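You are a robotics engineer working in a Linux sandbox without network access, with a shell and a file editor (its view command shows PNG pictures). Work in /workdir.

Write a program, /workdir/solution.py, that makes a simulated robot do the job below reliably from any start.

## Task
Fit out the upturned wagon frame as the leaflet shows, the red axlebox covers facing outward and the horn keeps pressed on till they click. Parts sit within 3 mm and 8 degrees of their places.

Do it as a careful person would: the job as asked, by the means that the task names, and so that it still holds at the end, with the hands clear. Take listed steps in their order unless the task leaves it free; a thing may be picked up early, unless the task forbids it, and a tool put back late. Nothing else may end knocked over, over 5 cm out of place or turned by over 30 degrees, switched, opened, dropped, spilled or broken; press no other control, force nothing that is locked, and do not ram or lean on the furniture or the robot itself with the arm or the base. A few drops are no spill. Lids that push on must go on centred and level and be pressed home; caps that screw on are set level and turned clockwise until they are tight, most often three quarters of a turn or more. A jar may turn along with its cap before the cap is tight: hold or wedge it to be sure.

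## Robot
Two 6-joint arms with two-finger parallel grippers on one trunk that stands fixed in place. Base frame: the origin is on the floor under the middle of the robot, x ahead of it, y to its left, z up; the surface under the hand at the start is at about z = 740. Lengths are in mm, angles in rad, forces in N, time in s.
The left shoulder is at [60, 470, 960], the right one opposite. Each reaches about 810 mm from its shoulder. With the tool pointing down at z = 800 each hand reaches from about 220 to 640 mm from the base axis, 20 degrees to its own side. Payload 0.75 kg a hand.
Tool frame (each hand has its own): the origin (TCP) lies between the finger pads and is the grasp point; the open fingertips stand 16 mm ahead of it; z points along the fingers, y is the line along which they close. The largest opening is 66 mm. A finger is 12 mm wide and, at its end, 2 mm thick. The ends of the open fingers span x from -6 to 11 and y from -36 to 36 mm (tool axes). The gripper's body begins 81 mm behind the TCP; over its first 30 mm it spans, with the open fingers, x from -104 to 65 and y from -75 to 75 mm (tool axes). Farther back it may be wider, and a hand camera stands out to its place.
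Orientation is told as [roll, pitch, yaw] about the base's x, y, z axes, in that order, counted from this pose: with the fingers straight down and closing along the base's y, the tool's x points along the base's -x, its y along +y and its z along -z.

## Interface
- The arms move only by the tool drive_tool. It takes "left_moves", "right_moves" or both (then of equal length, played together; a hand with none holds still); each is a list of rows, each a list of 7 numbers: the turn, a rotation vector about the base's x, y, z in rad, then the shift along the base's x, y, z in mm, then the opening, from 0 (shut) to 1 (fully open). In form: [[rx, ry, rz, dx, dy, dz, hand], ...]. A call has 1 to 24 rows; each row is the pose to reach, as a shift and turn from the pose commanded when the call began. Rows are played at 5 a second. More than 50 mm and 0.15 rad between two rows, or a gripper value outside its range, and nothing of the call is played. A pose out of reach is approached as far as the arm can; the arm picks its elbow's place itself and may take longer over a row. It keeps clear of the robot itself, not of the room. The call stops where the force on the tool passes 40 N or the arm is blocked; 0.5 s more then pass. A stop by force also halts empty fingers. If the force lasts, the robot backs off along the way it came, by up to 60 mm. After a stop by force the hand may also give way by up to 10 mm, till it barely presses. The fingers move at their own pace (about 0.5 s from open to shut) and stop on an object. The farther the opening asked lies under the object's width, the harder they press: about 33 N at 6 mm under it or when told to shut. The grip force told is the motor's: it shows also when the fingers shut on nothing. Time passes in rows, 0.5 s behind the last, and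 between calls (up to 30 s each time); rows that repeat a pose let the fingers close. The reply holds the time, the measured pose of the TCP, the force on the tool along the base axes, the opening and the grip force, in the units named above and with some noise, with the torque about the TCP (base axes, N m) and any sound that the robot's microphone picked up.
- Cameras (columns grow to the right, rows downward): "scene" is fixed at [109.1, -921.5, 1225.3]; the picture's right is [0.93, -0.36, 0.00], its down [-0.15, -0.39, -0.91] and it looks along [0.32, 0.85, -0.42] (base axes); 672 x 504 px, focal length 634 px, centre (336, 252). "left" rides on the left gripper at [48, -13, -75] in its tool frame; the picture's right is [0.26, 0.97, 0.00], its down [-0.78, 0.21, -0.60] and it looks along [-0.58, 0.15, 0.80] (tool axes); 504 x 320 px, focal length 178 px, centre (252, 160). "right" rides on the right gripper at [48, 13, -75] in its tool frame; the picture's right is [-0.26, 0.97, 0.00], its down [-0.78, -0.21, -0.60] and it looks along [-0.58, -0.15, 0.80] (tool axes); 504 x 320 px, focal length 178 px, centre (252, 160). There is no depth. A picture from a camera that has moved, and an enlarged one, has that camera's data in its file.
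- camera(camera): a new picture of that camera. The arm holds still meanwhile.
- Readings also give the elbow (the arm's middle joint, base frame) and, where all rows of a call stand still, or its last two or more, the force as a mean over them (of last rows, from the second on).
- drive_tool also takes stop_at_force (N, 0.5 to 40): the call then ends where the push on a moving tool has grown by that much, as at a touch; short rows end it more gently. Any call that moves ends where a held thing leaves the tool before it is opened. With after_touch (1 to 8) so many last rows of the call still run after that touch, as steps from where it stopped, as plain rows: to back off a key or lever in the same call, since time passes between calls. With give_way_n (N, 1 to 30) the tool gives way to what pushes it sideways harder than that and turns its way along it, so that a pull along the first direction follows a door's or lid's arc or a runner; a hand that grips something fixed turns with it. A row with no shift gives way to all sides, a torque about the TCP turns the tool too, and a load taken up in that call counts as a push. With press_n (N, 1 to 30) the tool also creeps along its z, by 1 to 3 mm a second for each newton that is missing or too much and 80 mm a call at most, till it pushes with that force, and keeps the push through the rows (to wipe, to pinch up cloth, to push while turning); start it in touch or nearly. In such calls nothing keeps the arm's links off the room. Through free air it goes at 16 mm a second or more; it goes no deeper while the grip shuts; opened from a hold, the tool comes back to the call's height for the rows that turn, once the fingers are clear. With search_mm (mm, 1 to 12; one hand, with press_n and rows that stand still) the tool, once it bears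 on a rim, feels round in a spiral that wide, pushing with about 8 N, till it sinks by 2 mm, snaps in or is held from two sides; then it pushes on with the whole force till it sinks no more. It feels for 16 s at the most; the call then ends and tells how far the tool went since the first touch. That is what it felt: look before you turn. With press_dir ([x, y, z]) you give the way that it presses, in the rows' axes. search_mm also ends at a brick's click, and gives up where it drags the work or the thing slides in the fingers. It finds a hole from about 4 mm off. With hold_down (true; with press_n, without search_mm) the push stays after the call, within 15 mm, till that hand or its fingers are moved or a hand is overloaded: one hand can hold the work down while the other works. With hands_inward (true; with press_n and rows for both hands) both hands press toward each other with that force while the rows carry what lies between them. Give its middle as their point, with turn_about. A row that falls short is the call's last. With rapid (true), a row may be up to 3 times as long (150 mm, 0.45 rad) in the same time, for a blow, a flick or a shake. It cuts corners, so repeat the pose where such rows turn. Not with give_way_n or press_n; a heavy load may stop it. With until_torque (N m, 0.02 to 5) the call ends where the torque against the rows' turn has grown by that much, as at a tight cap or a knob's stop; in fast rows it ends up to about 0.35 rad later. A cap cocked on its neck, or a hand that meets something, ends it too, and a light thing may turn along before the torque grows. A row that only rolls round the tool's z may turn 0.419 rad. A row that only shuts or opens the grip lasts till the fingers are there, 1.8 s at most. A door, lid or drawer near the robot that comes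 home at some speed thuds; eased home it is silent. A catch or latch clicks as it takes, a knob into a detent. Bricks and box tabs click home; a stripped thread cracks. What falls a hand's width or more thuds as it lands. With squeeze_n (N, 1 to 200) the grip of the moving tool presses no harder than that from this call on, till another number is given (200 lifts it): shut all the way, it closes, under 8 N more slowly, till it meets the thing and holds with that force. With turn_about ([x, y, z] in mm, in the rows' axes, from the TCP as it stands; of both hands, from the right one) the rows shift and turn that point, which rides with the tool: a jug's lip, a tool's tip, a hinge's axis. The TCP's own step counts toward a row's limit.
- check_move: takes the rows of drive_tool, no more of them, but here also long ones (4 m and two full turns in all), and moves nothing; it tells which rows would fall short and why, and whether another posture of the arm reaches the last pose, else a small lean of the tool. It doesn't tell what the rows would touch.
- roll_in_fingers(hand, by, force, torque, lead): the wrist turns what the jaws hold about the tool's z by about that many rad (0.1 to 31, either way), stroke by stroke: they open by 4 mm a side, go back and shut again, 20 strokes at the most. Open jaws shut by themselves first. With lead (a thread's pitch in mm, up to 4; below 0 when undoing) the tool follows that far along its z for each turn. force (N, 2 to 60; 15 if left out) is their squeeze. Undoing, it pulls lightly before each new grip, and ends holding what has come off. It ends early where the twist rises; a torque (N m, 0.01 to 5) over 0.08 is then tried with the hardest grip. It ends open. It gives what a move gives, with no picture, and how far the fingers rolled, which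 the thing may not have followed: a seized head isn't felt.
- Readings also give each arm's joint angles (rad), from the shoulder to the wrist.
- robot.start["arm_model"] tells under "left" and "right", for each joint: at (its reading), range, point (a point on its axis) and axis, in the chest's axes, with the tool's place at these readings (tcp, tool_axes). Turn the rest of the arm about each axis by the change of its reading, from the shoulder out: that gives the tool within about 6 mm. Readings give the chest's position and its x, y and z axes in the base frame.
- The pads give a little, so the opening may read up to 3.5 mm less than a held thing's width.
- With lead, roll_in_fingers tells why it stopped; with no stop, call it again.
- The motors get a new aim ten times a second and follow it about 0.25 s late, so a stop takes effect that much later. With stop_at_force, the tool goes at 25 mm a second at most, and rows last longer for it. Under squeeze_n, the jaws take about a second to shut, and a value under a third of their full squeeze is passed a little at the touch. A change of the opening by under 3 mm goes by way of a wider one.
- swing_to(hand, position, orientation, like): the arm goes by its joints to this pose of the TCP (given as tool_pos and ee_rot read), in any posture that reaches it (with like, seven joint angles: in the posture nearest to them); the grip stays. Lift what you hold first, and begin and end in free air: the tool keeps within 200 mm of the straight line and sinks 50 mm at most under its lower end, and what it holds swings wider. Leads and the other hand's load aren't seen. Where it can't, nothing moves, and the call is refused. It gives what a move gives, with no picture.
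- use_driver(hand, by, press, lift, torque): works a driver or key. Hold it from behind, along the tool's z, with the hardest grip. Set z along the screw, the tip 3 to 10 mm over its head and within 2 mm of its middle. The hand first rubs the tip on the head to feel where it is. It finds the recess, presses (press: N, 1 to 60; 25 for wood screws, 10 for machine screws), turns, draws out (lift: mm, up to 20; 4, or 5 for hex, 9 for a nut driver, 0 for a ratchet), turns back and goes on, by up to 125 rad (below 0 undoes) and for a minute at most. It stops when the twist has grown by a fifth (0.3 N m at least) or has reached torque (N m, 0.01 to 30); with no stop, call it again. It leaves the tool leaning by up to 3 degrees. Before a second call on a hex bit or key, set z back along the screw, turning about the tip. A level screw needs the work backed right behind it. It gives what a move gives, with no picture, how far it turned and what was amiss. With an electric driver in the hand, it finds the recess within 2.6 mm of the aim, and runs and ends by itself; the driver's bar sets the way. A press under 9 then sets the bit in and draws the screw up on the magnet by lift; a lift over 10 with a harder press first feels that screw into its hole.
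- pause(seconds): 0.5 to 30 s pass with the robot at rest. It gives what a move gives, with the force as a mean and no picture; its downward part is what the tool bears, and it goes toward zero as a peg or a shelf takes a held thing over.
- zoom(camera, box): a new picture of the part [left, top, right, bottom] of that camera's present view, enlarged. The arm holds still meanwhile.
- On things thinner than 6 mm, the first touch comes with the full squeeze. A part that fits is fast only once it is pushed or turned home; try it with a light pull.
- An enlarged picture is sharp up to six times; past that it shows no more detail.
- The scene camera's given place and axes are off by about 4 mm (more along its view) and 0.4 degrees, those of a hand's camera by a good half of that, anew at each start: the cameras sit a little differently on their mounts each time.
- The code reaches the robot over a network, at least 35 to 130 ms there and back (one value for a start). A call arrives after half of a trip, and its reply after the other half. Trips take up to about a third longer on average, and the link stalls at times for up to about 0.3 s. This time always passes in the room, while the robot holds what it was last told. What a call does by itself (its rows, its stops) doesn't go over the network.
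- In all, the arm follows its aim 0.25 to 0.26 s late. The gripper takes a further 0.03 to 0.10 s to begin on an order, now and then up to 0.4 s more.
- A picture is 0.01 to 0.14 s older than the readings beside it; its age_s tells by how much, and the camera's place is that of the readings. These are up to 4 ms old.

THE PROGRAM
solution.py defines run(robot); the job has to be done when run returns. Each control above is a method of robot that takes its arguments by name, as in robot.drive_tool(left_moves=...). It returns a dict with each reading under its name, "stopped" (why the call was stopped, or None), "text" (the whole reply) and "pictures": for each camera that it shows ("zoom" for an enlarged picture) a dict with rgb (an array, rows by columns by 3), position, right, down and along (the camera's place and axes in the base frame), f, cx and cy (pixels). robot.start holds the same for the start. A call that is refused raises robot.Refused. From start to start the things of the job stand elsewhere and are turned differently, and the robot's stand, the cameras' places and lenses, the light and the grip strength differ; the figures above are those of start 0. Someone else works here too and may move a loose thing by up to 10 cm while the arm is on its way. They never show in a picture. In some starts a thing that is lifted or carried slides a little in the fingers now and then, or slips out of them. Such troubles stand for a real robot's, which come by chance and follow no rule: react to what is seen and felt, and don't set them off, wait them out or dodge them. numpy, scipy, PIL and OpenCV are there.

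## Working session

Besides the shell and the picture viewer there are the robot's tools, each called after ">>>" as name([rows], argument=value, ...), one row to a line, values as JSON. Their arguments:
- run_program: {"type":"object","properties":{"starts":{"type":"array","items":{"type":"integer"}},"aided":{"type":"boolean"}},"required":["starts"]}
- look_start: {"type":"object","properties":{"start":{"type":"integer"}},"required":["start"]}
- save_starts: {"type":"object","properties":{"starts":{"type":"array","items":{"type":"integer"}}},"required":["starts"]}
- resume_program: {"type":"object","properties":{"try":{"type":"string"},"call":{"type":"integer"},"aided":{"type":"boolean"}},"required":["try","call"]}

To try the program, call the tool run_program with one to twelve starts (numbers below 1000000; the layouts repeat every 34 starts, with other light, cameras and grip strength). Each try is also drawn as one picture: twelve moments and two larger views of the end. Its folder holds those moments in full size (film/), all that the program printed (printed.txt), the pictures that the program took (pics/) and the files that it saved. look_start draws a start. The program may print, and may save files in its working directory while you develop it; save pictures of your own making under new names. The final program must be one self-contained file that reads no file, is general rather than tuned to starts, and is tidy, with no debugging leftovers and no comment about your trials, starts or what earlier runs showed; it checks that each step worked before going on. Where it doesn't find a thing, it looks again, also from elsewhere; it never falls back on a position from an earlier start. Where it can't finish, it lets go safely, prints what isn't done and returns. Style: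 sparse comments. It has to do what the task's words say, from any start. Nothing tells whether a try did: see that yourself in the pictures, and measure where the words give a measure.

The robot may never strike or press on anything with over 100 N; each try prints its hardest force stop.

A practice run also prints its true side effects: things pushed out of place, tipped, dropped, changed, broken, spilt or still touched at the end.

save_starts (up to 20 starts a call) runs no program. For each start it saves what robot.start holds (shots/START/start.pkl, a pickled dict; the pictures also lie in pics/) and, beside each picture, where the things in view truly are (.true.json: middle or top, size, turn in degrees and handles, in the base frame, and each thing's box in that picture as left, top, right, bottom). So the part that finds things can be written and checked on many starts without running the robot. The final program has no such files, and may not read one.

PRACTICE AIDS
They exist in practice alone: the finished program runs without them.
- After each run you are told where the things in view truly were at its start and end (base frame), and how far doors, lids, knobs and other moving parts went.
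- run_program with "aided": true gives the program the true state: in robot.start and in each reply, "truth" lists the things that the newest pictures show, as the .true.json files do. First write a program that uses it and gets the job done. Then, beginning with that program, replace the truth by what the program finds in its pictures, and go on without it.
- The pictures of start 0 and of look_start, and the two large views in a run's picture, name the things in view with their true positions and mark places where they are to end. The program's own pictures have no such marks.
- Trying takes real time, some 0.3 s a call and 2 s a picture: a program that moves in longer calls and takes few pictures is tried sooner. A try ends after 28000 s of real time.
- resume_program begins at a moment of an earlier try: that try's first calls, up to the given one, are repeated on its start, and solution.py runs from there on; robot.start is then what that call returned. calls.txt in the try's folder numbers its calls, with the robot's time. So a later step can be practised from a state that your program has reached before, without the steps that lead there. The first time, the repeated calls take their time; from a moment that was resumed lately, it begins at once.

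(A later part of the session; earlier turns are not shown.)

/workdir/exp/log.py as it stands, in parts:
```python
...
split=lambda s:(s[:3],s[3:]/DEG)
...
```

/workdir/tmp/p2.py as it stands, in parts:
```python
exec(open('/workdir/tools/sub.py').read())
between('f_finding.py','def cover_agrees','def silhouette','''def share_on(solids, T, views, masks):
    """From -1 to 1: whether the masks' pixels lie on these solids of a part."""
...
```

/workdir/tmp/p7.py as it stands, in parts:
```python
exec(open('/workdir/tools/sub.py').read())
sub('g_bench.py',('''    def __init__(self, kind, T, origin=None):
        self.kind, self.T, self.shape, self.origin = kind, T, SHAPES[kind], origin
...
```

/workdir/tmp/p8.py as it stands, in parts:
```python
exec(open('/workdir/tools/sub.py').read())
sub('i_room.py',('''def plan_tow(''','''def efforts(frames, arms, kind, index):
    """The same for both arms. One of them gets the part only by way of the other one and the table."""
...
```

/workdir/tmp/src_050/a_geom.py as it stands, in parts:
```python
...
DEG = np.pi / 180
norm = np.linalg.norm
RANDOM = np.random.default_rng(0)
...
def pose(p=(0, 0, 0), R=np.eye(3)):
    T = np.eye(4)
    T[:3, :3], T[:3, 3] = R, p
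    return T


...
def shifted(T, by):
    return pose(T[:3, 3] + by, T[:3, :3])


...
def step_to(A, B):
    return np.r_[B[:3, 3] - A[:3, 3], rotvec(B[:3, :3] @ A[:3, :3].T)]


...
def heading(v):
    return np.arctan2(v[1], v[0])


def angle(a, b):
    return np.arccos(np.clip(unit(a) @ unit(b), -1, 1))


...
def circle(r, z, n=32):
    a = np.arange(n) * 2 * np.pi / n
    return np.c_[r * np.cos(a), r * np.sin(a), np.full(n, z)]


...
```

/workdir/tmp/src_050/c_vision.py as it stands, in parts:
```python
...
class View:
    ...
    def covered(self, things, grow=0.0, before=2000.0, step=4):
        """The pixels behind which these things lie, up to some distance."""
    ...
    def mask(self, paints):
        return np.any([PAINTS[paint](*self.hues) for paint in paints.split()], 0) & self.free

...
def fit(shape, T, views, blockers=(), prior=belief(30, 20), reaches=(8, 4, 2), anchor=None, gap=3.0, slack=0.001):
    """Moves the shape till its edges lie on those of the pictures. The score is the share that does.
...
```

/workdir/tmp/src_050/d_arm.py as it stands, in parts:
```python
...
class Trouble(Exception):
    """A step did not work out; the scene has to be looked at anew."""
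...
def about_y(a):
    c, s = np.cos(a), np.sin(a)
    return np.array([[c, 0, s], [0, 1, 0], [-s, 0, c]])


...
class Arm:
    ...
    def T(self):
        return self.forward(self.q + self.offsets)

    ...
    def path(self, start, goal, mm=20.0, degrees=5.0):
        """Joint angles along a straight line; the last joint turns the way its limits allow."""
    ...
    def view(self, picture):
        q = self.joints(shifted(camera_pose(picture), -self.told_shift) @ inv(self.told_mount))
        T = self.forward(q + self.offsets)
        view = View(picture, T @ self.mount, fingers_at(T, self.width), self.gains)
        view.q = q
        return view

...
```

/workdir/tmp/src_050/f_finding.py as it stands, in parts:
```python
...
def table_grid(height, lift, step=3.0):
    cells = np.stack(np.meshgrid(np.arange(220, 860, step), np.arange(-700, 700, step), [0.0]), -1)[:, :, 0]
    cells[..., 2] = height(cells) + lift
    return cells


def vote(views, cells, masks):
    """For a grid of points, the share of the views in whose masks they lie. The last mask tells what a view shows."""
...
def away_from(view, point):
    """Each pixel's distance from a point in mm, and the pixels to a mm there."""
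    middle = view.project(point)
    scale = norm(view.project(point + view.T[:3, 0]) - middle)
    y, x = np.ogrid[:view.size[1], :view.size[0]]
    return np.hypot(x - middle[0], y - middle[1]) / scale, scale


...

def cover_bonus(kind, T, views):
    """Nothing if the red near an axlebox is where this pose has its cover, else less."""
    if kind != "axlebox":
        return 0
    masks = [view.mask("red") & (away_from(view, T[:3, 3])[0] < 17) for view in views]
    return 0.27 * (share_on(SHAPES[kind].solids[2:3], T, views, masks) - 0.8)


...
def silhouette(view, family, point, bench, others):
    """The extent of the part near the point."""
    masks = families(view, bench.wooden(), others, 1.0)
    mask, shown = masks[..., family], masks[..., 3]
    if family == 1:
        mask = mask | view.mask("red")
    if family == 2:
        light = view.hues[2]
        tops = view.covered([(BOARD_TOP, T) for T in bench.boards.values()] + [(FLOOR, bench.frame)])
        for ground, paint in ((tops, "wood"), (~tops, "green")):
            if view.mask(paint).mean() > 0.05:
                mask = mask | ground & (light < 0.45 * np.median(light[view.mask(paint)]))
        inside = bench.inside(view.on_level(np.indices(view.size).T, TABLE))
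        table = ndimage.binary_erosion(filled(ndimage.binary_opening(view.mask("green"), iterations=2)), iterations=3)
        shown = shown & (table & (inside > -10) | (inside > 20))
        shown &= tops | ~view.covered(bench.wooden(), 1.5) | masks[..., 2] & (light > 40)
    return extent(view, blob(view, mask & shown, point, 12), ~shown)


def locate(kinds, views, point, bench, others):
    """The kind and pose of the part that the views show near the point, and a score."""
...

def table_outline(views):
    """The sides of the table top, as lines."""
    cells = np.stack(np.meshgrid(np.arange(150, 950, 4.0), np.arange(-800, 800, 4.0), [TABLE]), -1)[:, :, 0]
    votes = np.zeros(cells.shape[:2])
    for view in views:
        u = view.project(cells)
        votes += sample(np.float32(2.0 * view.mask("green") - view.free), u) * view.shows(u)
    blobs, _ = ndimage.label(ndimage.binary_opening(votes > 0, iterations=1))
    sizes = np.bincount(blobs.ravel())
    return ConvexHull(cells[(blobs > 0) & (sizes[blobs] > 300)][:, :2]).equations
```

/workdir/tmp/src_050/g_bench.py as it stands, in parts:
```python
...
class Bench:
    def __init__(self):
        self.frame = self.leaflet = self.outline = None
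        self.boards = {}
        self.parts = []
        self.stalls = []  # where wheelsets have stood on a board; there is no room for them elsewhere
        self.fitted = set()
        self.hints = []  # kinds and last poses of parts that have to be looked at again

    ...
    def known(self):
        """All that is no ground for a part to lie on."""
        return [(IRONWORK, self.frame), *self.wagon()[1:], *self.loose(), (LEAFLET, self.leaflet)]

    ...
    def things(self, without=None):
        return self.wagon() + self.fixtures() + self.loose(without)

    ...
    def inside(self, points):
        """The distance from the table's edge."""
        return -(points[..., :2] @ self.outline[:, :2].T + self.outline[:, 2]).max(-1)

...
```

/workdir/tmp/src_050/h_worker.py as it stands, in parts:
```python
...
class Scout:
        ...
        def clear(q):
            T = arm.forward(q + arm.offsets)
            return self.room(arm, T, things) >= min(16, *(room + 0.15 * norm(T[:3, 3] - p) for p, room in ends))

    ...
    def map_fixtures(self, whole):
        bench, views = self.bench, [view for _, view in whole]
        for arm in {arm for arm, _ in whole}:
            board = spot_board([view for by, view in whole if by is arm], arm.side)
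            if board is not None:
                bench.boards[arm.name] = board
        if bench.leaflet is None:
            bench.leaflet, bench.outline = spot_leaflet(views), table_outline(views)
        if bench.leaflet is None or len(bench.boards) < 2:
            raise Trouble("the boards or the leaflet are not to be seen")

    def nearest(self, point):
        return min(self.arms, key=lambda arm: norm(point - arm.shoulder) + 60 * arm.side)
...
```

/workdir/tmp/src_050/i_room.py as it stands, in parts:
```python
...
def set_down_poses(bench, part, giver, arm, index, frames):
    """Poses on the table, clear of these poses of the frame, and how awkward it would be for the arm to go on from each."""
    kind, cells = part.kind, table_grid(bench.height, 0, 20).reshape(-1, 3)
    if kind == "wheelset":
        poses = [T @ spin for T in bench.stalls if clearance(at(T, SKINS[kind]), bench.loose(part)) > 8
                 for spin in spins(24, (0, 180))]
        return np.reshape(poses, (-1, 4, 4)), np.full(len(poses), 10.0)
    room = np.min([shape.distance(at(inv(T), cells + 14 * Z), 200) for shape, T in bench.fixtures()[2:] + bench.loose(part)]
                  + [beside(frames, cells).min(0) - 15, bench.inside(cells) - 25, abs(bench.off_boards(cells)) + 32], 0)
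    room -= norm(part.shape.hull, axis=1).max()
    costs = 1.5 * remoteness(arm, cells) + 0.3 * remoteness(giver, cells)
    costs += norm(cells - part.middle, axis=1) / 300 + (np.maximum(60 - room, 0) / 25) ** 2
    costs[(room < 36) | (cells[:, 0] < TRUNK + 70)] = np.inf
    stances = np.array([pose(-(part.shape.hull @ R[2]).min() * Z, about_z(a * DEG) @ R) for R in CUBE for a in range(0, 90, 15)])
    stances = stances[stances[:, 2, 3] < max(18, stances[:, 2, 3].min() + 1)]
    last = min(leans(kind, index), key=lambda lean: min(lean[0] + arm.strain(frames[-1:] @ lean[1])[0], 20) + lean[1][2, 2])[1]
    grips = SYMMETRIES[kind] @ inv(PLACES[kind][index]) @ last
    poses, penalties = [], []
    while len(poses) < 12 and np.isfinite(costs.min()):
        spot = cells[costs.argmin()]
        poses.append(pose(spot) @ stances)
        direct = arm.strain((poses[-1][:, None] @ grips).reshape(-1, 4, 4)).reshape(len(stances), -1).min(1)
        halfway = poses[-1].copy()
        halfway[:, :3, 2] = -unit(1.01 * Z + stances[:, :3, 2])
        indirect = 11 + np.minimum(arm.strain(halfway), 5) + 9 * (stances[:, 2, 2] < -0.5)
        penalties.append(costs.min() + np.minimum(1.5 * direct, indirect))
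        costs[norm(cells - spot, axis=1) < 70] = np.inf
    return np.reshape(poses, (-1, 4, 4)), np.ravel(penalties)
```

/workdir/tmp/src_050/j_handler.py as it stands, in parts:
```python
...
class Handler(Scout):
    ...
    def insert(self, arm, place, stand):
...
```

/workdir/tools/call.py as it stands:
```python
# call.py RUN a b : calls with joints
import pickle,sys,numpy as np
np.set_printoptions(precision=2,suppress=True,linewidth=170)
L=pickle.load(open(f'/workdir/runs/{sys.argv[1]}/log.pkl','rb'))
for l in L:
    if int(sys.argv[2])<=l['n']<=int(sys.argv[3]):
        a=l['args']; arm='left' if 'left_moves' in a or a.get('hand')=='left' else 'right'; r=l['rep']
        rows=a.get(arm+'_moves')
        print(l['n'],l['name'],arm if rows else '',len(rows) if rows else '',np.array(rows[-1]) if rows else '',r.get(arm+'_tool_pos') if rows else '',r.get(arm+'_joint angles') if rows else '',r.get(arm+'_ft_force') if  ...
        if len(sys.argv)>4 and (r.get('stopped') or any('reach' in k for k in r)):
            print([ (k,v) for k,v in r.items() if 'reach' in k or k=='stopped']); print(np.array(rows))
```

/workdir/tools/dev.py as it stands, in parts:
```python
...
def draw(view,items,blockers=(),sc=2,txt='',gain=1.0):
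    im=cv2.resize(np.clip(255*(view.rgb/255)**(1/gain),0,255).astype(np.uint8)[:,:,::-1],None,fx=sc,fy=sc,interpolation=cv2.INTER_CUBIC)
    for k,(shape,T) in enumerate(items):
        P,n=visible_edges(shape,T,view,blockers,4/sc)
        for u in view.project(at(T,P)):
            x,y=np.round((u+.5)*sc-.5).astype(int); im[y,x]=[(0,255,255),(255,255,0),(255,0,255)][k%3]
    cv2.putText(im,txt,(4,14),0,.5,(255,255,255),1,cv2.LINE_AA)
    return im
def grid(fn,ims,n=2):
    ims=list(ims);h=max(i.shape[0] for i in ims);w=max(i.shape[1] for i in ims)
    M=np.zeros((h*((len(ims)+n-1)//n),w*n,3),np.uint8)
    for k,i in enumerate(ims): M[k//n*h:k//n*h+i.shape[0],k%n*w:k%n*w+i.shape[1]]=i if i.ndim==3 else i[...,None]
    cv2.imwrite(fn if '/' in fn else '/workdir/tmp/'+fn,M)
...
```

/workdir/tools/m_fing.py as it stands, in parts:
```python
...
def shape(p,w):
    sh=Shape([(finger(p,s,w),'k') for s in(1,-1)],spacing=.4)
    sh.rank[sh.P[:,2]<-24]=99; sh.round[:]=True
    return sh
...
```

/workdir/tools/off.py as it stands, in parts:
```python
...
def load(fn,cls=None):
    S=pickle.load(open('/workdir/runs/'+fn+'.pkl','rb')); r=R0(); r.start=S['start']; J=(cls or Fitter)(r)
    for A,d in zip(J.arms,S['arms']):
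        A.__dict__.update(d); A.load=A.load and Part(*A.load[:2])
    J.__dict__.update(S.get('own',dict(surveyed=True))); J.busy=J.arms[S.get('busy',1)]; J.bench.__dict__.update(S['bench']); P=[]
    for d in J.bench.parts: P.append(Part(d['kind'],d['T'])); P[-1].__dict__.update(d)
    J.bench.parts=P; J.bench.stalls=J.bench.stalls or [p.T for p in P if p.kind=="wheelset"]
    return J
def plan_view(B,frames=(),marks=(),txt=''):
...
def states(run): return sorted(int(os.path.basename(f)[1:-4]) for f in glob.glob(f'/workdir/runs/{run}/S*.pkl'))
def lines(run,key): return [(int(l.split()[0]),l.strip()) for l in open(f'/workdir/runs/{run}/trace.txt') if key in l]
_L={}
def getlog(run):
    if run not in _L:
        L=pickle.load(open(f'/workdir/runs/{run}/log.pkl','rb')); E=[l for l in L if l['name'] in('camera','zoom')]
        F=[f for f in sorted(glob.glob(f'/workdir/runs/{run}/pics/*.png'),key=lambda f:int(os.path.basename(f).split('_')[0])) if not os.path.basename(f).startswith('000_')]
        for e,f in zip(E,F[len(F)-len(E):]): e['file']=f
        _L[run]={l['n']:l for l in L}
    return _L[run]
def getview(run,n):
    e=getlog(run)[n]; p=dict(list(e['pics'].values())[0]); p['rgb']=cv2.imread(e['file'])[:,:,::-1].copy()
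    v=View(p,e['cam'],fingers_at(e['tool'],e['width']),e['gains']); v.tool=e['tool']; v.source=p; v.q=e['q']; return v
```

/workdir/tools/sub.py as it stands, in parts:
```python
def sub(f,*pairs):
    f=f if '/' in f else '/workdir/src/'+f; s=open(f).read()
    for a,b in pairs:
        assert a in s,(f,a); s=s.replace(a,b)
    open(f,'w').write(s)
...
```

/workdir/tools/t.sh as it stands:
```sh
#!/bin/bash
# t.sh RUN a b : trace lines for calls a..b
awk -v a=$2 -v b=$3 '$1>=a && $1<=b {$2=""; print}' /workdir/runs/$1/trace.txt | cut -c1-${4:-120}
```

View /workdir/tmp/b.png

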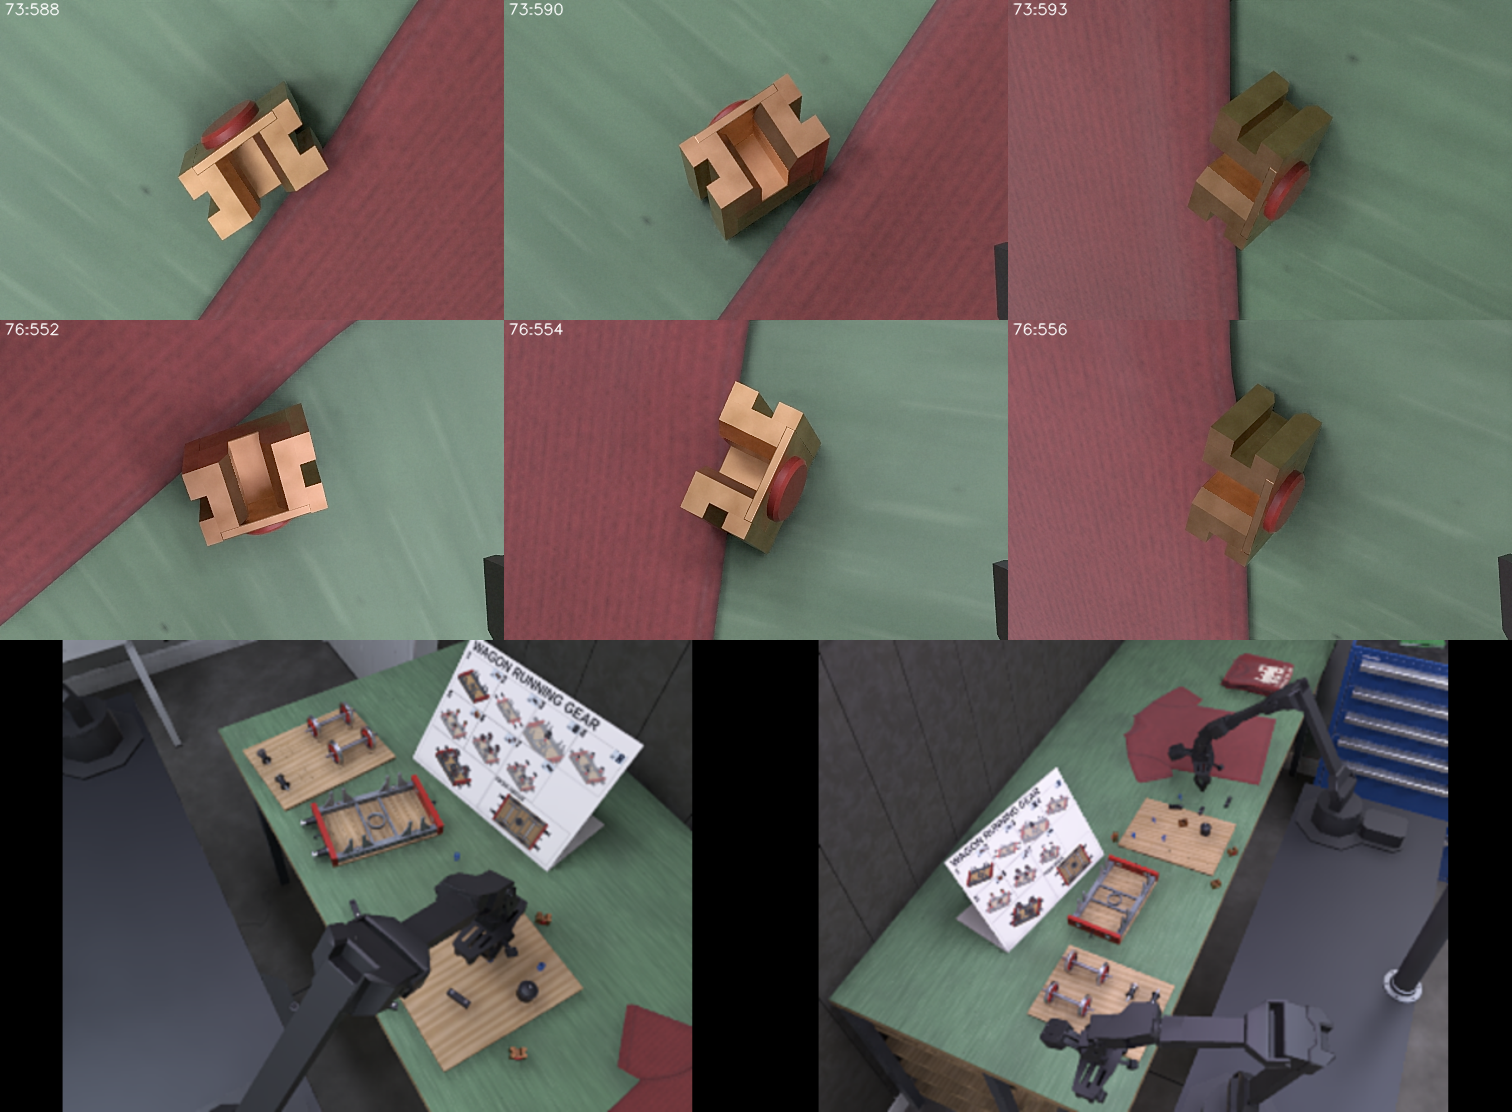

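```bash
cd /workdir && sed -n 1,110p src/c_vision.py; grep -n "def extent" -A22 src/c_vision.py
```

```text
# ---------------------------------------------------------------- fitting shapes to pictures

def chroma(rgb):
    c = np.log(rgb + 4)
    return c[..., 0] - c[..., 1], c[..., 2] - c[..., 1]


def white_balance(rgb):
    """Gains that give the bench and the boards their usual hues."""
    rgb = cv2.GaussianBlur(np.asarray(rgb, np.float32), (0, 0), 1.0)
    a, b = chroma(rgb)
    bench = (a < 0) & (b < -0.07) & (rgb[..., 1] > 50)
    if bench.sum() < 2000:
        return np.ones(3)
    return np.exp([-0.19 - np.median(a[bench]), 0, -0.19 - np.median(b[bench])])


PAINTS = {
    "green": lambda a, b, v: (a < -0.07) & (b < -0.08) & (b > 1.4 * a - 0.15) & (v > 32),
    "wood": lambda a, b, v: (a > 0.07) & (b < -0.08) & (a - b < 0.7) & (abs(b + 1.15 * a) < 0.13) & (v > 45),
    "red": lambda a, b, v: (a > 0.42) & (a + 1.15 * b > 0.3),
    "bronze": lambda a, b, v: (a > 0) & (b < 0.1 * a - 0.42) & (a + 1.15 * b < 0.3) & (v > 14),
    "blue": lambda a, b, v: (b > 0.12) & (b - a > 0.3 + 4 / (v + 4)),
    "grey": lambda a, b, v: (abs(a) < 0.13) & (b > -0.06) & (b < 0.27) & (v > 35),
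    "white": lambda a, b, v: (abs(a) < 0.12) & (abs(b) < 0.1) & (v > 140),
    "black": lambda a, b, v: (abs(a) < 0.2) & (b > -0.09) & (b - a < 0.3) & (v < 115) | (v < 30) & (abs(b - a) < 0.4),
}


class View:
    def __init__(self, picture, T=None, fingers=(), gains=1.0):
        self.source, self.gains = picture, np.float32(gains)
        self.f = picture["f"]
        self.centre = np.array([picture["cx"], picture["cy"]]) - 0.5
        self.size = np.array(picture["rgb"].shape[1::-1])
        self.T = camera_pose(picture) if T is None else T
        self.fingers = fingers

    def seen_from(self, T):
        return View(self.source, T, (), self.gains)

    @property
    def rgb(self):
        return np.float32(self.source["rgb"]) * self.gains

    @property
    @lru_cache(maxsize=4)
    def smooth(self):
        return cv2.GaussianBlur(self.rgb, (0, 0), 0.7)

    @property
    @lru_cache(maxsize=2)
    def hues(self):
        rgb = cv2.GaussianBlur(self.rgb, (0, 0), 1.0)
        return *chroma(rgb), rgb[..., 1]

    @cached_property
    def free(self):
        return ~self.covered(self.fingers, 1.5)

    def covered(self, things, grow=0.0, before=2000.0, step=4):
        """The pixels behind which these things lie, up to some distance."""
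        pixels = np.stack(np.meshgrid(*(np.arange(step / 2, n + step / 2, step) for n in self.size)), -1)
        far = self.eye + before * unit(self.rays(pixels.reshape(-1, 2)))
        mask = np.zeros(len(far), bool)
        for shape, T in things:
            mask |= shape.hides(at(inv(T), self.eye), at(inv(T), far), grow)
        return np.kron(mask.reshape(pixels.shape[:2]), np.ones((step, step), bool))[:self.size[1], :self.size[0]]

    @lru_cache(maxsize=24)
    def mask(self, paints):
        return np.any([PAINTS[paint](*self.hues) for paint in paints.split()], 0) & self.free

    @lru_cache(maxsize=32)
    def gap(self, paints):
        """Each pixel's distance from these paints."""
        return cv2.distanceTransform(np.uint8(~self.mask(paints)), cv2.DIST_L2, 3)

    @property
    def eye(self):
        return self.T[:3, 3]

    def project(self, points):
        c = (points - self.eye) @ self.T[:3, :3]
        return self.centre + self.f * c[..., :2] / np.maximum(c[..., 2:], 1e-3)

    def rays(self, pixels):
        xy = (np.asarray(pixels, float) - self.centre) / self.f
        return xy @ self.T[:3, :2].T + self.T[:3, 2]

    def on_level(self, pixels, z):
        rays = self.rays(pixels)
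        return self.eye + rays * ((z - self.eye[2]) / np.minimum(rays[..., 2:], -1e-3))

    def shows(self, pixels, margin=0):
        return ((pixels >= margin) & (pixels <= self.size - 1 - margin)).all(-1)

    def sees(self, pixels):
        x, y = np.moveaxis(np.clip(pixels + 0.5, 0, self.size - 1).astype(int), -1, 0)
        return self.shows(pixels) & self.free[y, x]


def camera_pose(picture):
    u, _, vt = np.linalg.svd(np.array([picture[k] for k in ("right", "down", "along")]).T)
    return pose(picture["position"], u @ vt)


def sample(image, pixels):
    pixels = np.asarray(pixels, np.float32)
    return cv2.remap(image, pixels[..., 0], pixels[..., 1], cv2.INTER_LINEAR, borderMode=cv2.BORDER_REPLICATE)
198:def extent(view, mask, hidden=None):
199-    """How far the mask reaches in each direction, and where that is its true end."""
200-    y, x = np.nonzero(mask)
201-    if len(x) < 30:
202-        return np.zeros(len(AROUND)), np.zeros(len(AROUND))
203-    reach = np.c_[x, y] @ AROUND.T
204-    shown = np.pad((view.free if hidden is None else ~hidden)[1:-1, 1:-1], 1)
205-    shown = cv2.erode(np.uint8(shown), np.ones((7, 7)))
206-    last = reach.argmax(0)
207-    return reach.max(0) + 0.3, np.float64(shown[y[last], x[last]])
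208-
209-
210-def fit_outline(shape, poses, views, extents, prior, rounds=8):
211-    """Fits many poses at once to the extents of the shape's masks. Gives them and their mean misses in mm."""
212-    anchors, poses = poses, poses.copy()
213-    for scale in np.geomspace(5, 0.3, rounds):
214-        info = np.tile(prior, (len(poses), 1, 1))
215-        back = Rotation.from_matrix(anchors[:, :3, :3] @ poses[:, :3, :3].transpose(0, 2, 1)).as_rotvec()
216-        pull = np.c_[(anchors - poses)[:, :3, 3], back] @ prior
217-        arms = shape.hull @ poses[:, :3, :3].transpose(0, 2, 1)
218-        cost, count = 3.0, 1.0
219-        for view, (reach, valid) in zip(views, extents):
220-            reached = view.project(arms + poses[:, None, :3, 3]) @ AROUND.T
```

```bash
cd /workdir && python - <<'E'
import sys; sys.path.insert(0,'tools')
from sub import sub
sub('f_finding.py',("""def cover_bonus(kind, T, views):""",'''def red_spots(view, point):
    """The red near the point that doesn't belong to something larger."""
    red, away = view.mask("red"), away_from(view, point)[0]
    _, labels = cv2.connectedComponents(cv2.dilate(np.uint8(red), np.ones((3, 3))))
    return red & ~np.isin(labels, labels[away > 28])


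def cover_bonus(kind, T, views):'''),
("""    masks = [view.mask("red") & (away_from(view, T[:3, 3])[0] < 17) for view in views]""",
 """    masks = [red_spots(view, T[:3, 3]) & (away_from(view, T[:3, 3])[0] < 17) for view in views]"""),
("""        mask = mask | view.mask("red")""","""        mask = mask | red_spots(view, point)"""),
("np.arange(-700, 700, step)","np.arange(-760, 700, step)"),
('''def table_outline(views):''','''def spot_clutter(views, bench):
    """Points of the table top that large things cover which are not of the job."""
    def masks(view):
        shown = view.free & ~view.covered(bench.things(), 4.0)
        return np.dstack([shown & ~view.mask("green"), shown])

    cells = table_grid(bench.height, 0, 6)
    return cells[ndimage.binary_opening((vote(views, cells, masks)[..., 0] > 0.5) & (bench.inside(cells) > 0), iterations=5)]


def table_outline(views):'''))
sub('g_bench.py',("self.frame = self.leaflet = self.outline = None","self.frame = self.leaflet = self.outline = self.clutter = None"))
sub('h_worker.py',("""            raise Trouble("the boards or the leaflet are not to be seen")
""","""            raise Trouble("the boards or the leaflet are not to be seen")
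        bench.clutter = spot_clutter(views, bench)
"""))
sub('i_room.py',("""    room -= norm(part.shape.hull, axis=1).max()
""","""    room = np.minimum(room, cKDTree(bench.clutter).query(cells)[0] - 10) - norm(part.shape.hull, axis=1).max()
"""))
E
sed -n 1,22p src/a_geom.py; cat tools/dev.py | head -20
```

```text
import copy
import itertools
from collections import Counter
from contextlib import suppress
from functools import cache, cached_property, lru_cache

import cv2
import numpy as np
from scipy import ndimage
from scipy.optimize import least_squares, nnls
from scipy.spatial import ConvexHull
from scipy.spatial.transform import Rotation

# ---------------------------------------------------------------- poses

X, Y, Z = np.eye(3)
DEG = np.pi / 180
norm = np.linalg.norm
RANDOM = np.random.default_rng(0)


def unit(v):
import sys,glob,json,pickle,os,time
import numpy as np,cv2
np.set_printoptions(precision=2,suppress=True,linewidth=170)
sys.path.insert(0,'/workdir/tools')
for _f in sorted(glob.glob('/workdir/src/*.py')): exec(compile(open(_f).read(),_f,'exec'))
def loadpic(fn):
    d=json.load(open(fn[:-4]+'.json')); d['rgb']=cv2.imread(fn)[:,:,::-1].copy(); return d
def draw(view,items,blockers=(),sc=2,txt='',gain=1.0):
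    im=cv2.resize(np.clip(255*(view.rgb/255)**(1/gain),0,255).astype(np.uint8)[:,:,::-1],None,fx=sc,fy=sc,interpolation=cv2.INTER_CUBIC)
    for k,(shape,T) in enumerate(items):
        P,n=visible_edges(shape,T,view,blockers,4/sc)
        for u in view.project(at(T,P)):
            x,y=np.round((u+.5)*sc-.5).astype(int); im[y,x]=[(0,255,255),(255,255,0),(255,0,255)][k%3]
    cv2.putText(im,txt,(4,14),0,.5,(255,255,255),1,cv2.LINE_AA)
    return im
def grid(fn,ims,n=2):
    ims=list(ims);h=max(i.shape[0] for i in ims);w=max(i.shape[1] for i in ims)
    M=np.zeros((h*((len(ims)+n-1)//n),w*n,3),np.uint8)
    for k,i in enumerate(ims): M[k//n*h:k//n*h+i.shape[0],k%n*w:k%n*w+i.shape[1]]=i if i.ndim==3 else i[...,None]
    cv2.imwrite(fn if '/' in fn else '/workdir/tmp/'+fn,M)
```

```bash
cd /workdir && sed -i 's/^from scipy.spatial import ConvexHull$/from scipy.spatial import ConvexHull, cKDTree/' src/a_geom.py && cat > tmp/cl.py <<'E'
exec(open('/workdir/tools/off.py').read())
print(cKDTree(np.zeros((0,3))).query(np.zeros((2,3))))
ims=[]
for r in sorted(glob.glob('runs/05[01]_*')):
    r=os.path.basename(r); L=getlog(r); S=states(r); J=load(f'{r}/S{S[0]}'); B=J.bench
    ns=[n for n in L if n<S[0] and L[n]['name']=='camera' and 'sweep' in str(L[n].get('stack'))][-16:]
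    t=time.process_time(); C=spot_clutter([getview(r,n) for n in ns],B)
    im=plan_view(B,txt=r[4:]+' %d %.1fs'%(len(ns),time.process_time()-t))
    for p in C:
        u=(int((650-p[1])/2.4),int((880-p[0])/2.4)); cv2.circle(im,u,1,(255,0,255),-1)
    ims.append(cv2.resize(im,None,fx=.7,fy=.7,interpolation=cv2.INTER_AREA))
    if r[-2:] in('73','76'):
        ns,p={'73':((588,590,593),(501.6,-661.6,751)),'76':((552,554,556),(380.2,-620.3,750))}[r[-2:]]
        for a,b in itertools.combinations(ns,2):
            k,f=locate(('axlebox',),[getview(r,a),getview(r,b)],np.array(p),B,B.known()); print(r,k,f.score,f.T[:3,3],heading(f.T[:,0])/DEG,angle(f.T[:3,2],Z)/DEG)
    _L.clear()
grid('a.png',ims,4)
E
OMP_NUM_THREADS=1 python tmp/cl.py
```

```text
(array([inf, inf]), array([0, 0]))
051_start73 axlebox 0.9368187845089508 [ 501.44 -661.45  751.57] -15.046680044808701 0.3372155254069252
051_start73 axlebox 0.8989575229285736 [ 501.75 -662.27  751.96] -14.955369322904746 0.20966076501846392
051_start73 axlebox 0.8453491659415926 [ 501.66 -662.33  751.51] -14.93110999665309 0.21964553043276963
051_start76 axlebox 0.8846935654780482 [ 379.   -621.95  751.05] -12.512505033615263 5.169144598389853
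051_start76 axlebox 0.8804014928537088 [ 379.21 -622.27  751.18] -12.417119402124465 5.282203317192632
051_start76 axlebox 0.9269441382490182 [ 379.07 -622.25  751.27] -12.558640909980769 5.448051194693704
```

View /workdir/tmp/a.png

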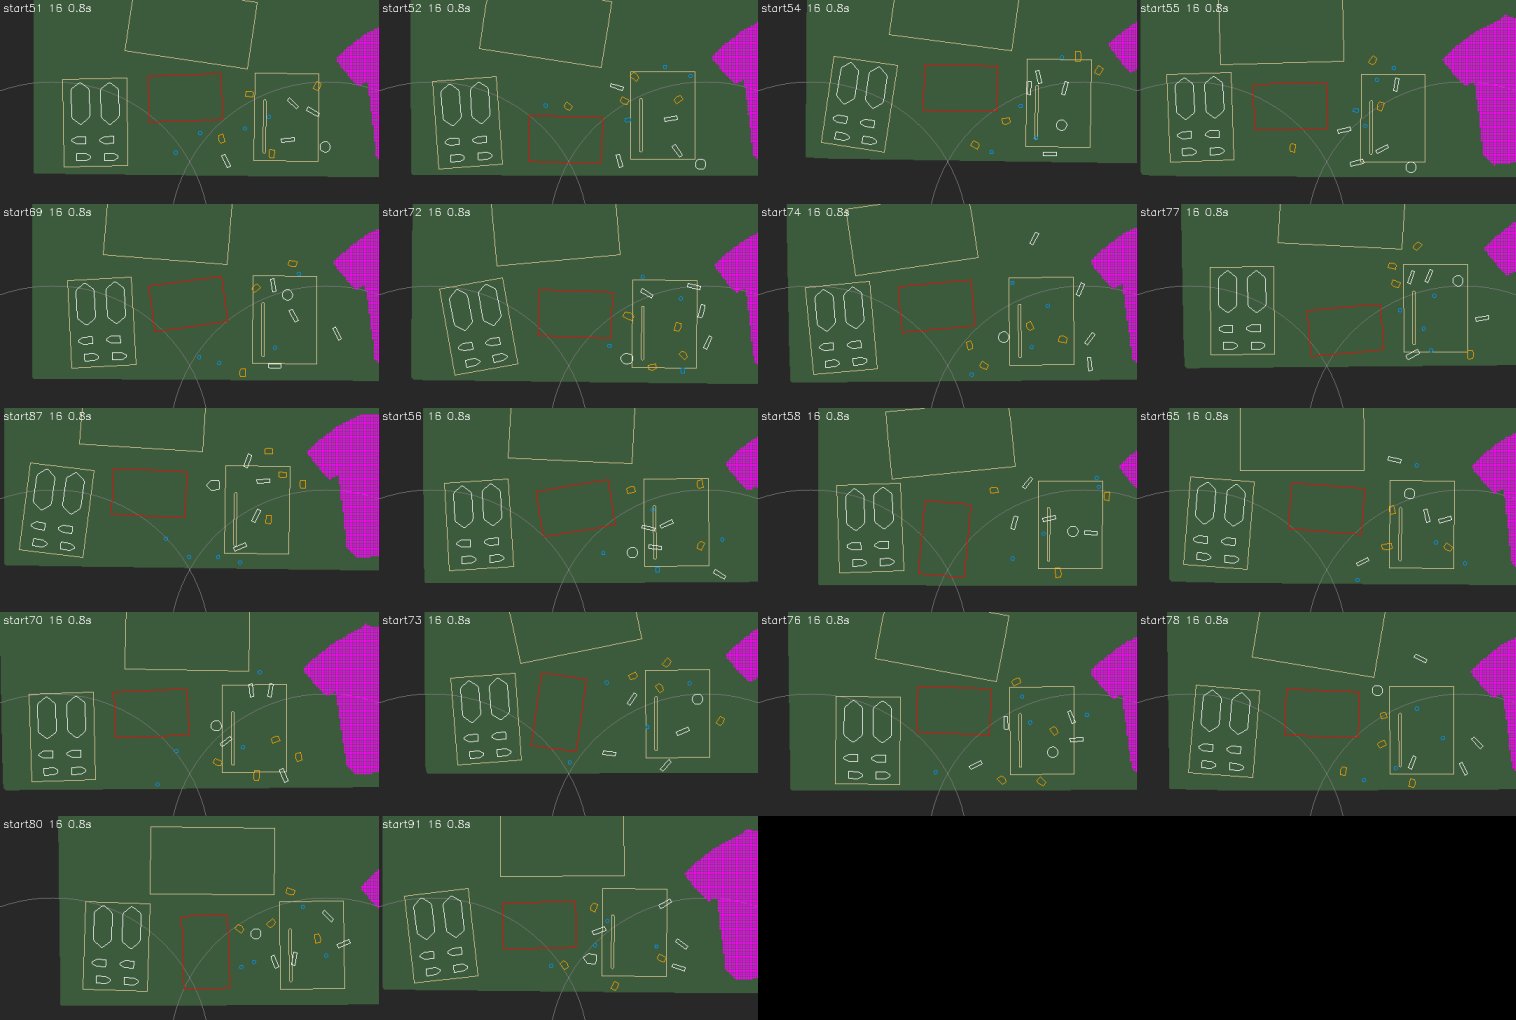

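```bash
cd /workdir && cat > tmp/rg.py <<'E'
exec(open('/workdir/tools/off.py').read())
out=[]
for r in sorted(glob.glob('runs/05[01]_*')):
    r=os.path.basename(r); L=getlog(r); S=states(r)
    for n,l in lines(r,'inspect axlebox'):
        w=l.replace('[',' ').replace(']',' ').split(); sc=float(w[4]); p=np.array(w[5:8],float)
        later=[s for s in S if s>=n]
        if sc<.55 or not later: continue
        B=load(f'{r}/S{later[0]}').bench
        old=[q for q in B.parts if norm(q.middle-p)<6]; B.parts=[q for q in B.parts if q not in old]
        ns=[k for k in L if k<=n and L[k]['name']=='zoom'][-2:]
        k,f=locate(('axlebox',),[getview(r,k) for k in ns],p+RANDOM.normal(0,3,3)*[1,1,0],B,B.known())
        d=norm(step_to(old[0].T,f.T)[3:])/DEG if old else -1
        out.append((f.score-sc,r,n,sc,d))
    _L.clear()
out.sort(); print(len(out)); [print('%.2f %s %d %.2f %.1f'%o) for i,o in enumerate(out) if i<4 or o[4]>3]
E
OMP_NUM_THREADS=1 python tmp/rg.py; tools/t.sh 051_start78 1338 1375 | cut -c1-130; python tools/call.py 051_start78 1350 1355 | cut -c1-250
```

```text
110
-0.05 050_start55 1527 0.67 179.7
-0.01 050_start54 140 0.95 0.0
-0.01 051_start80 156 0.97 0.0
-0.01 050_start72 161 0.93 0.0
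1339  glided [-0.7 -0.1 -0.1] [1.6 0.3 2.4] 538.48
1341  frame 0.94 [-0.1 -0.3 0.8] [0.2 0.1 0.0]
1341  in hand 0.72 [-0.0 0.0 0.0] [1.7 0.4 0.8]
1341  lined up [-0.8 0.7 -8.8] [0.2 -0.6 1.7]
1342  press [0.5 -0.6 5.5] 0.00 2.30
1343  press [-0.1 0.2 4.7] 3.62 3.90
1344  press [-0.1 -0.2 3.8] 7.13 6.60
1346  press [0.0 0.0 3.3] 9.29 10.70
1348  press [0.0 0.0 1.8] 9.80 12.10
1349  press [-0.1 -0.0 0.8] 11.12 10.70
1350  press [-0.3 -0.1 0.1] 12.93 11.20
1351  press [0.0 0.1 -1.0] 14.10 12.90 snap
1357  frame 0.90 [0.3 0.3 1.3] [-0.0 -0.1 0.1]
1357  verify keep 1 0.75 [-0.3 0.1 0.5] [-0.0 -0.7 1.1]
1357  saved S1357
1357  push home keep 1 0.00 right 0.00
1361  frame 0.94 [0.2 0.2 0.1] [-0.0 0.0 -0.2]
1366  glided [-0.3 -0.4 -0.9] [0.8 -0.5 2.8] 455.95
1367  press [-0.2 0.7 4.7] 2.65 4.40
1368  press [0.3 0.4 1.0] 1.46 3.70
1369  press [0.5 0.3 0.2] 5.10 12.70 snap
1373  saved S1373
1350 drive_tool right 2 [ 0.  -0.   0.   0.   0.  -1.8  0. ] [336.6, -99.0, 826.8] [0.742, 0.848, 0.0, 1.157, 0.447, 1.604, -2.616] [0.1, -1.0, 11.2] 44.5 
1351 drive_tool right 2 [-0.  -0.  -0.   0.   0.  -1.8  0. ] [336.8, -99.3, 825.7] [0.742, 0.85, 0.0, 1.157, 0.447, 1.602, -2.604] [-0.3, -1.2, 12.9] 44.5 snap
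1352 drive_tool right 2 [0.   0.   0.   0.   0.   7.46 0.  ] [336.4, -99.1, 825.1] [0.744, 0.852, 0.0, 1.157, 0.447, 1.602, -2.594] [2.5, 1.9, 5.9] 44.2 
1353 drive_tool right 2 [0.   0.   0.   0.   0.   0.   0.88] [336.9, -99.7, 824.5] [0.744, 0.852, 0.0, 1.157, 0.442, 1.602, -2.592] [2.0, 1.6, 2.5] 58.1 pop
1354 drive_tool right 5 [ 0.03 -0.03  0.01  1.68  3.85 60.02  0.88] [337.0, -100.0, 868.6] [0.744, 0.784, 0.0, 1.129, 0.442, 1.688, -2.552] [1.1, 0.9, -4.8] 58.1 
1355 drive_tool right 2 [0. 0. 0. 0. 0. 0. 1.] [336.9, -99.1, 870.3] [0.744, 0.782, 0.0, 1.126, 0.443, 1.691, -2.552] [2.8, 1.7, -5.2] 66.0 
```

```bash
cd /workdir && tools/t.sh 050_start55 1505 1620 | grep -v "press\|glided" | cut -c1-130; OMP_NUM_THREADS=1 python - <<'E'
exec(open('/workdir/tools/off.py').read())
r='050_start55';L=getlog(r);ns=[k for k in L if k<=1527 and L[k]['name']=='zoom'][-2:]
B=load(f'{r}/S1527').bench; p=[q for q in B.parts if q.kind=='axlebox'][-1]
ims=[]
for k in ns:
    v=getview(r,k); ims+=[draw(v,[(p.shape,shifted(p.T,p.bias*Z))],sc=1),np.uint8(v.mask('red')*100+red_spots(v,p.middle)*155)]
grid('a.png',ims,2)
E
```

```text
1507  before pick axlebox 0.88 [-0.4 0.7 0.3] 0.53
1515  at pick [-0.2 0.3 0.7] [-0.1 0.2 0.1]
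1516  width 17.80 18.60 26.60
1517  TROUBLE the axlebox has slipped
1517  saved S1517
1522  find frame 0.81 654 [-0.4 0.4 0.2] [0.0 0.1 0.0]
1522  saved S1522
1527  inspect axlebox 0.67 [478.2 -239.5 760.4] 179.59
1531  inspect None 0.00 [479.5 -241.5 760.1] 0.00
1533  inspect None 0.00 [479.5 -241.5 760.1] 0.00
1533  saved S1533
1533  plan axlebox 3 inf None None None
1533  regrasp 14.83 [478.2 -239.5 760.1] [478.6 -235.0 773.3]
1536  before pick axlebox 0.69 [1.7 0.8 0.3] 0.30
1544  at pick [0.1 0.4 -0.7] [-0.1 0.1 0.5]
1545  width 17.80 18.60 27.10
1547  in hand 0.69 [-0.1 0.2 -0.4] [-0.5 0.8 0.1]
1551  in hand 0.68 [0.0 0.0 -0.1] [0.3 -0.2 0.2]
1563  saved S1563
1568  inspect axlebox 0.87 [480.3 -239.9 764.3] 89.47
1568  saved S1568
1568  plan axlebox 3 6.82 right [480.3 -239.9 763.6] [44.5 45.0]
1568  regrasp 2.62 [480.3 -239.9 763.6] [470.2 -238.7 765.0]
1570  before pick axlebox 0.87 [0.4 -1.1 0.2] 0.71
1578  at pick [-0.4 -1.5 0.3] [0.2 -0.2 -0.1]
1579  width 17.80 18.60 26.60
1581  in hand 0.88 [0.4 0.2 -1.7] [0.1 -0.5 0.4]
1585  in hand 0.91 [-0.0 -0.0 0.1] [-0.2 0.1 -0.2]
1597  saved S1597
1602  inspect axlebox 0.91 [481.1 -238.1 760.9] 0.31
1602  saved S1602
1602  plan axlebox 3 0.00 right [481.1 -238.1 760.1] [0.3 0.0]
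1604  before pick axlebox 0.88 [-0.2 -0.6 0.0] 0.78
1612  at pick [0.3 -1.4 0.4] [-0.1 0.2 -0.1]
1613  width 17.80 18.60 26.70
1615  in hand 0.84 [0.8 0.2 -0.1] [0.7 0.4 -0.1]
1618  frame 0.87 [-0.3 -0.2 0.1] [0.2 0.1 0.0]
1618  in hand 0.89 [0.0 0.0 -0.1] [-0.0 0.0 0.1]Traceback (most recent call last):
  File "<stdin>", line 3, in <module>
  File "<string>", line 6, in load
FileNotFoundError: [Errno 2] No such file or directory: '/workdir/runs/050_start55/S1527.pkl'
```

View /workdir/tmp/a.png

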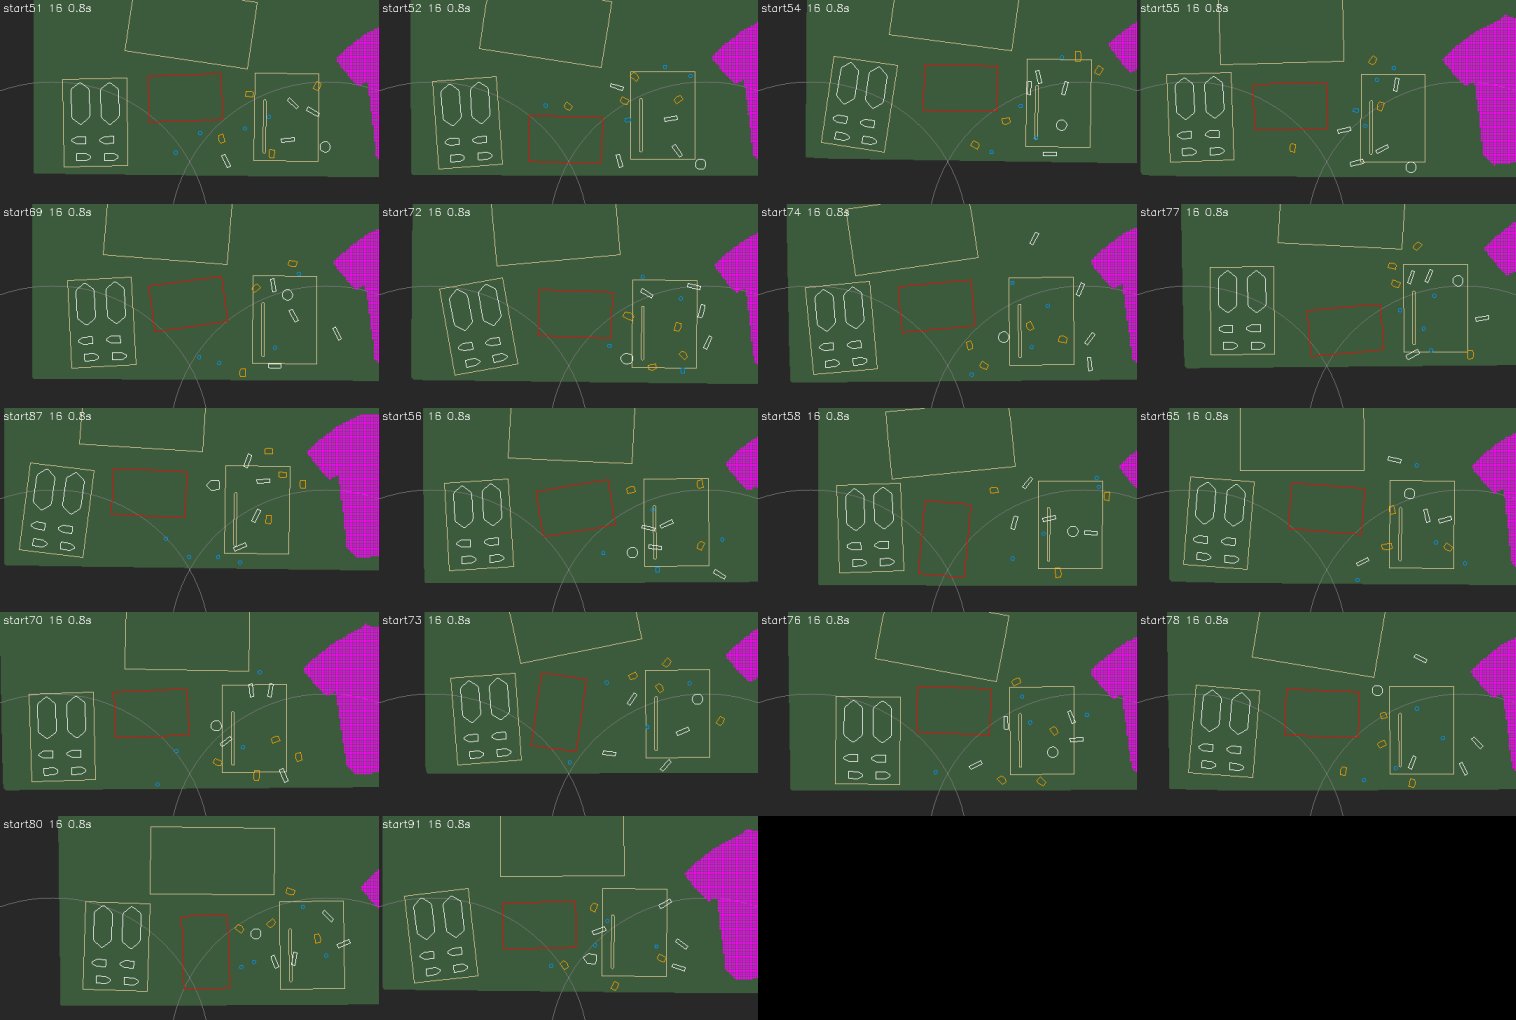

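```bash
cd /workdir && OMP_NUM_THREADS=1 python - <<'E'
exec(open('/workdir/tools/off.py').read())
r='050_start55';L=getlog(r);ns=[k for k in L if k<=1527 and L[k]['name']=='zoom'][-2:]
B=load(f'{r}/S1533').bench; p=[q for q in B.parts if q.kind=='axlebox'][-1]
V=[getview(r,k) for k in ns]; T=shifted(p.T,p.bias*Z)
f=fit(p.shape,T@pose(R=about_y(np.pi)),V,reaches=(9,6,4,2),slack=.2,gap=4); print(f.score,cover_bonus('axlebox',f.T,V),fit(p.shape,T,V,reaches=(9,6,4,2),slack=.2,gap=4).score)
ims=[]
for v in V: ims+=[draw(v,[(p.shape,T)],sc=1),draw(v,[(p.shape,f.T)],sc=1),np.uint8(v.mask('red')*100+red_spots(v,p.middle)*155)]
grid('a.png',[i[:,90:410] for i in ims],3)
E
```

```text
0.9019292691668719 0.035070110701106987 0.7305941558442919
```

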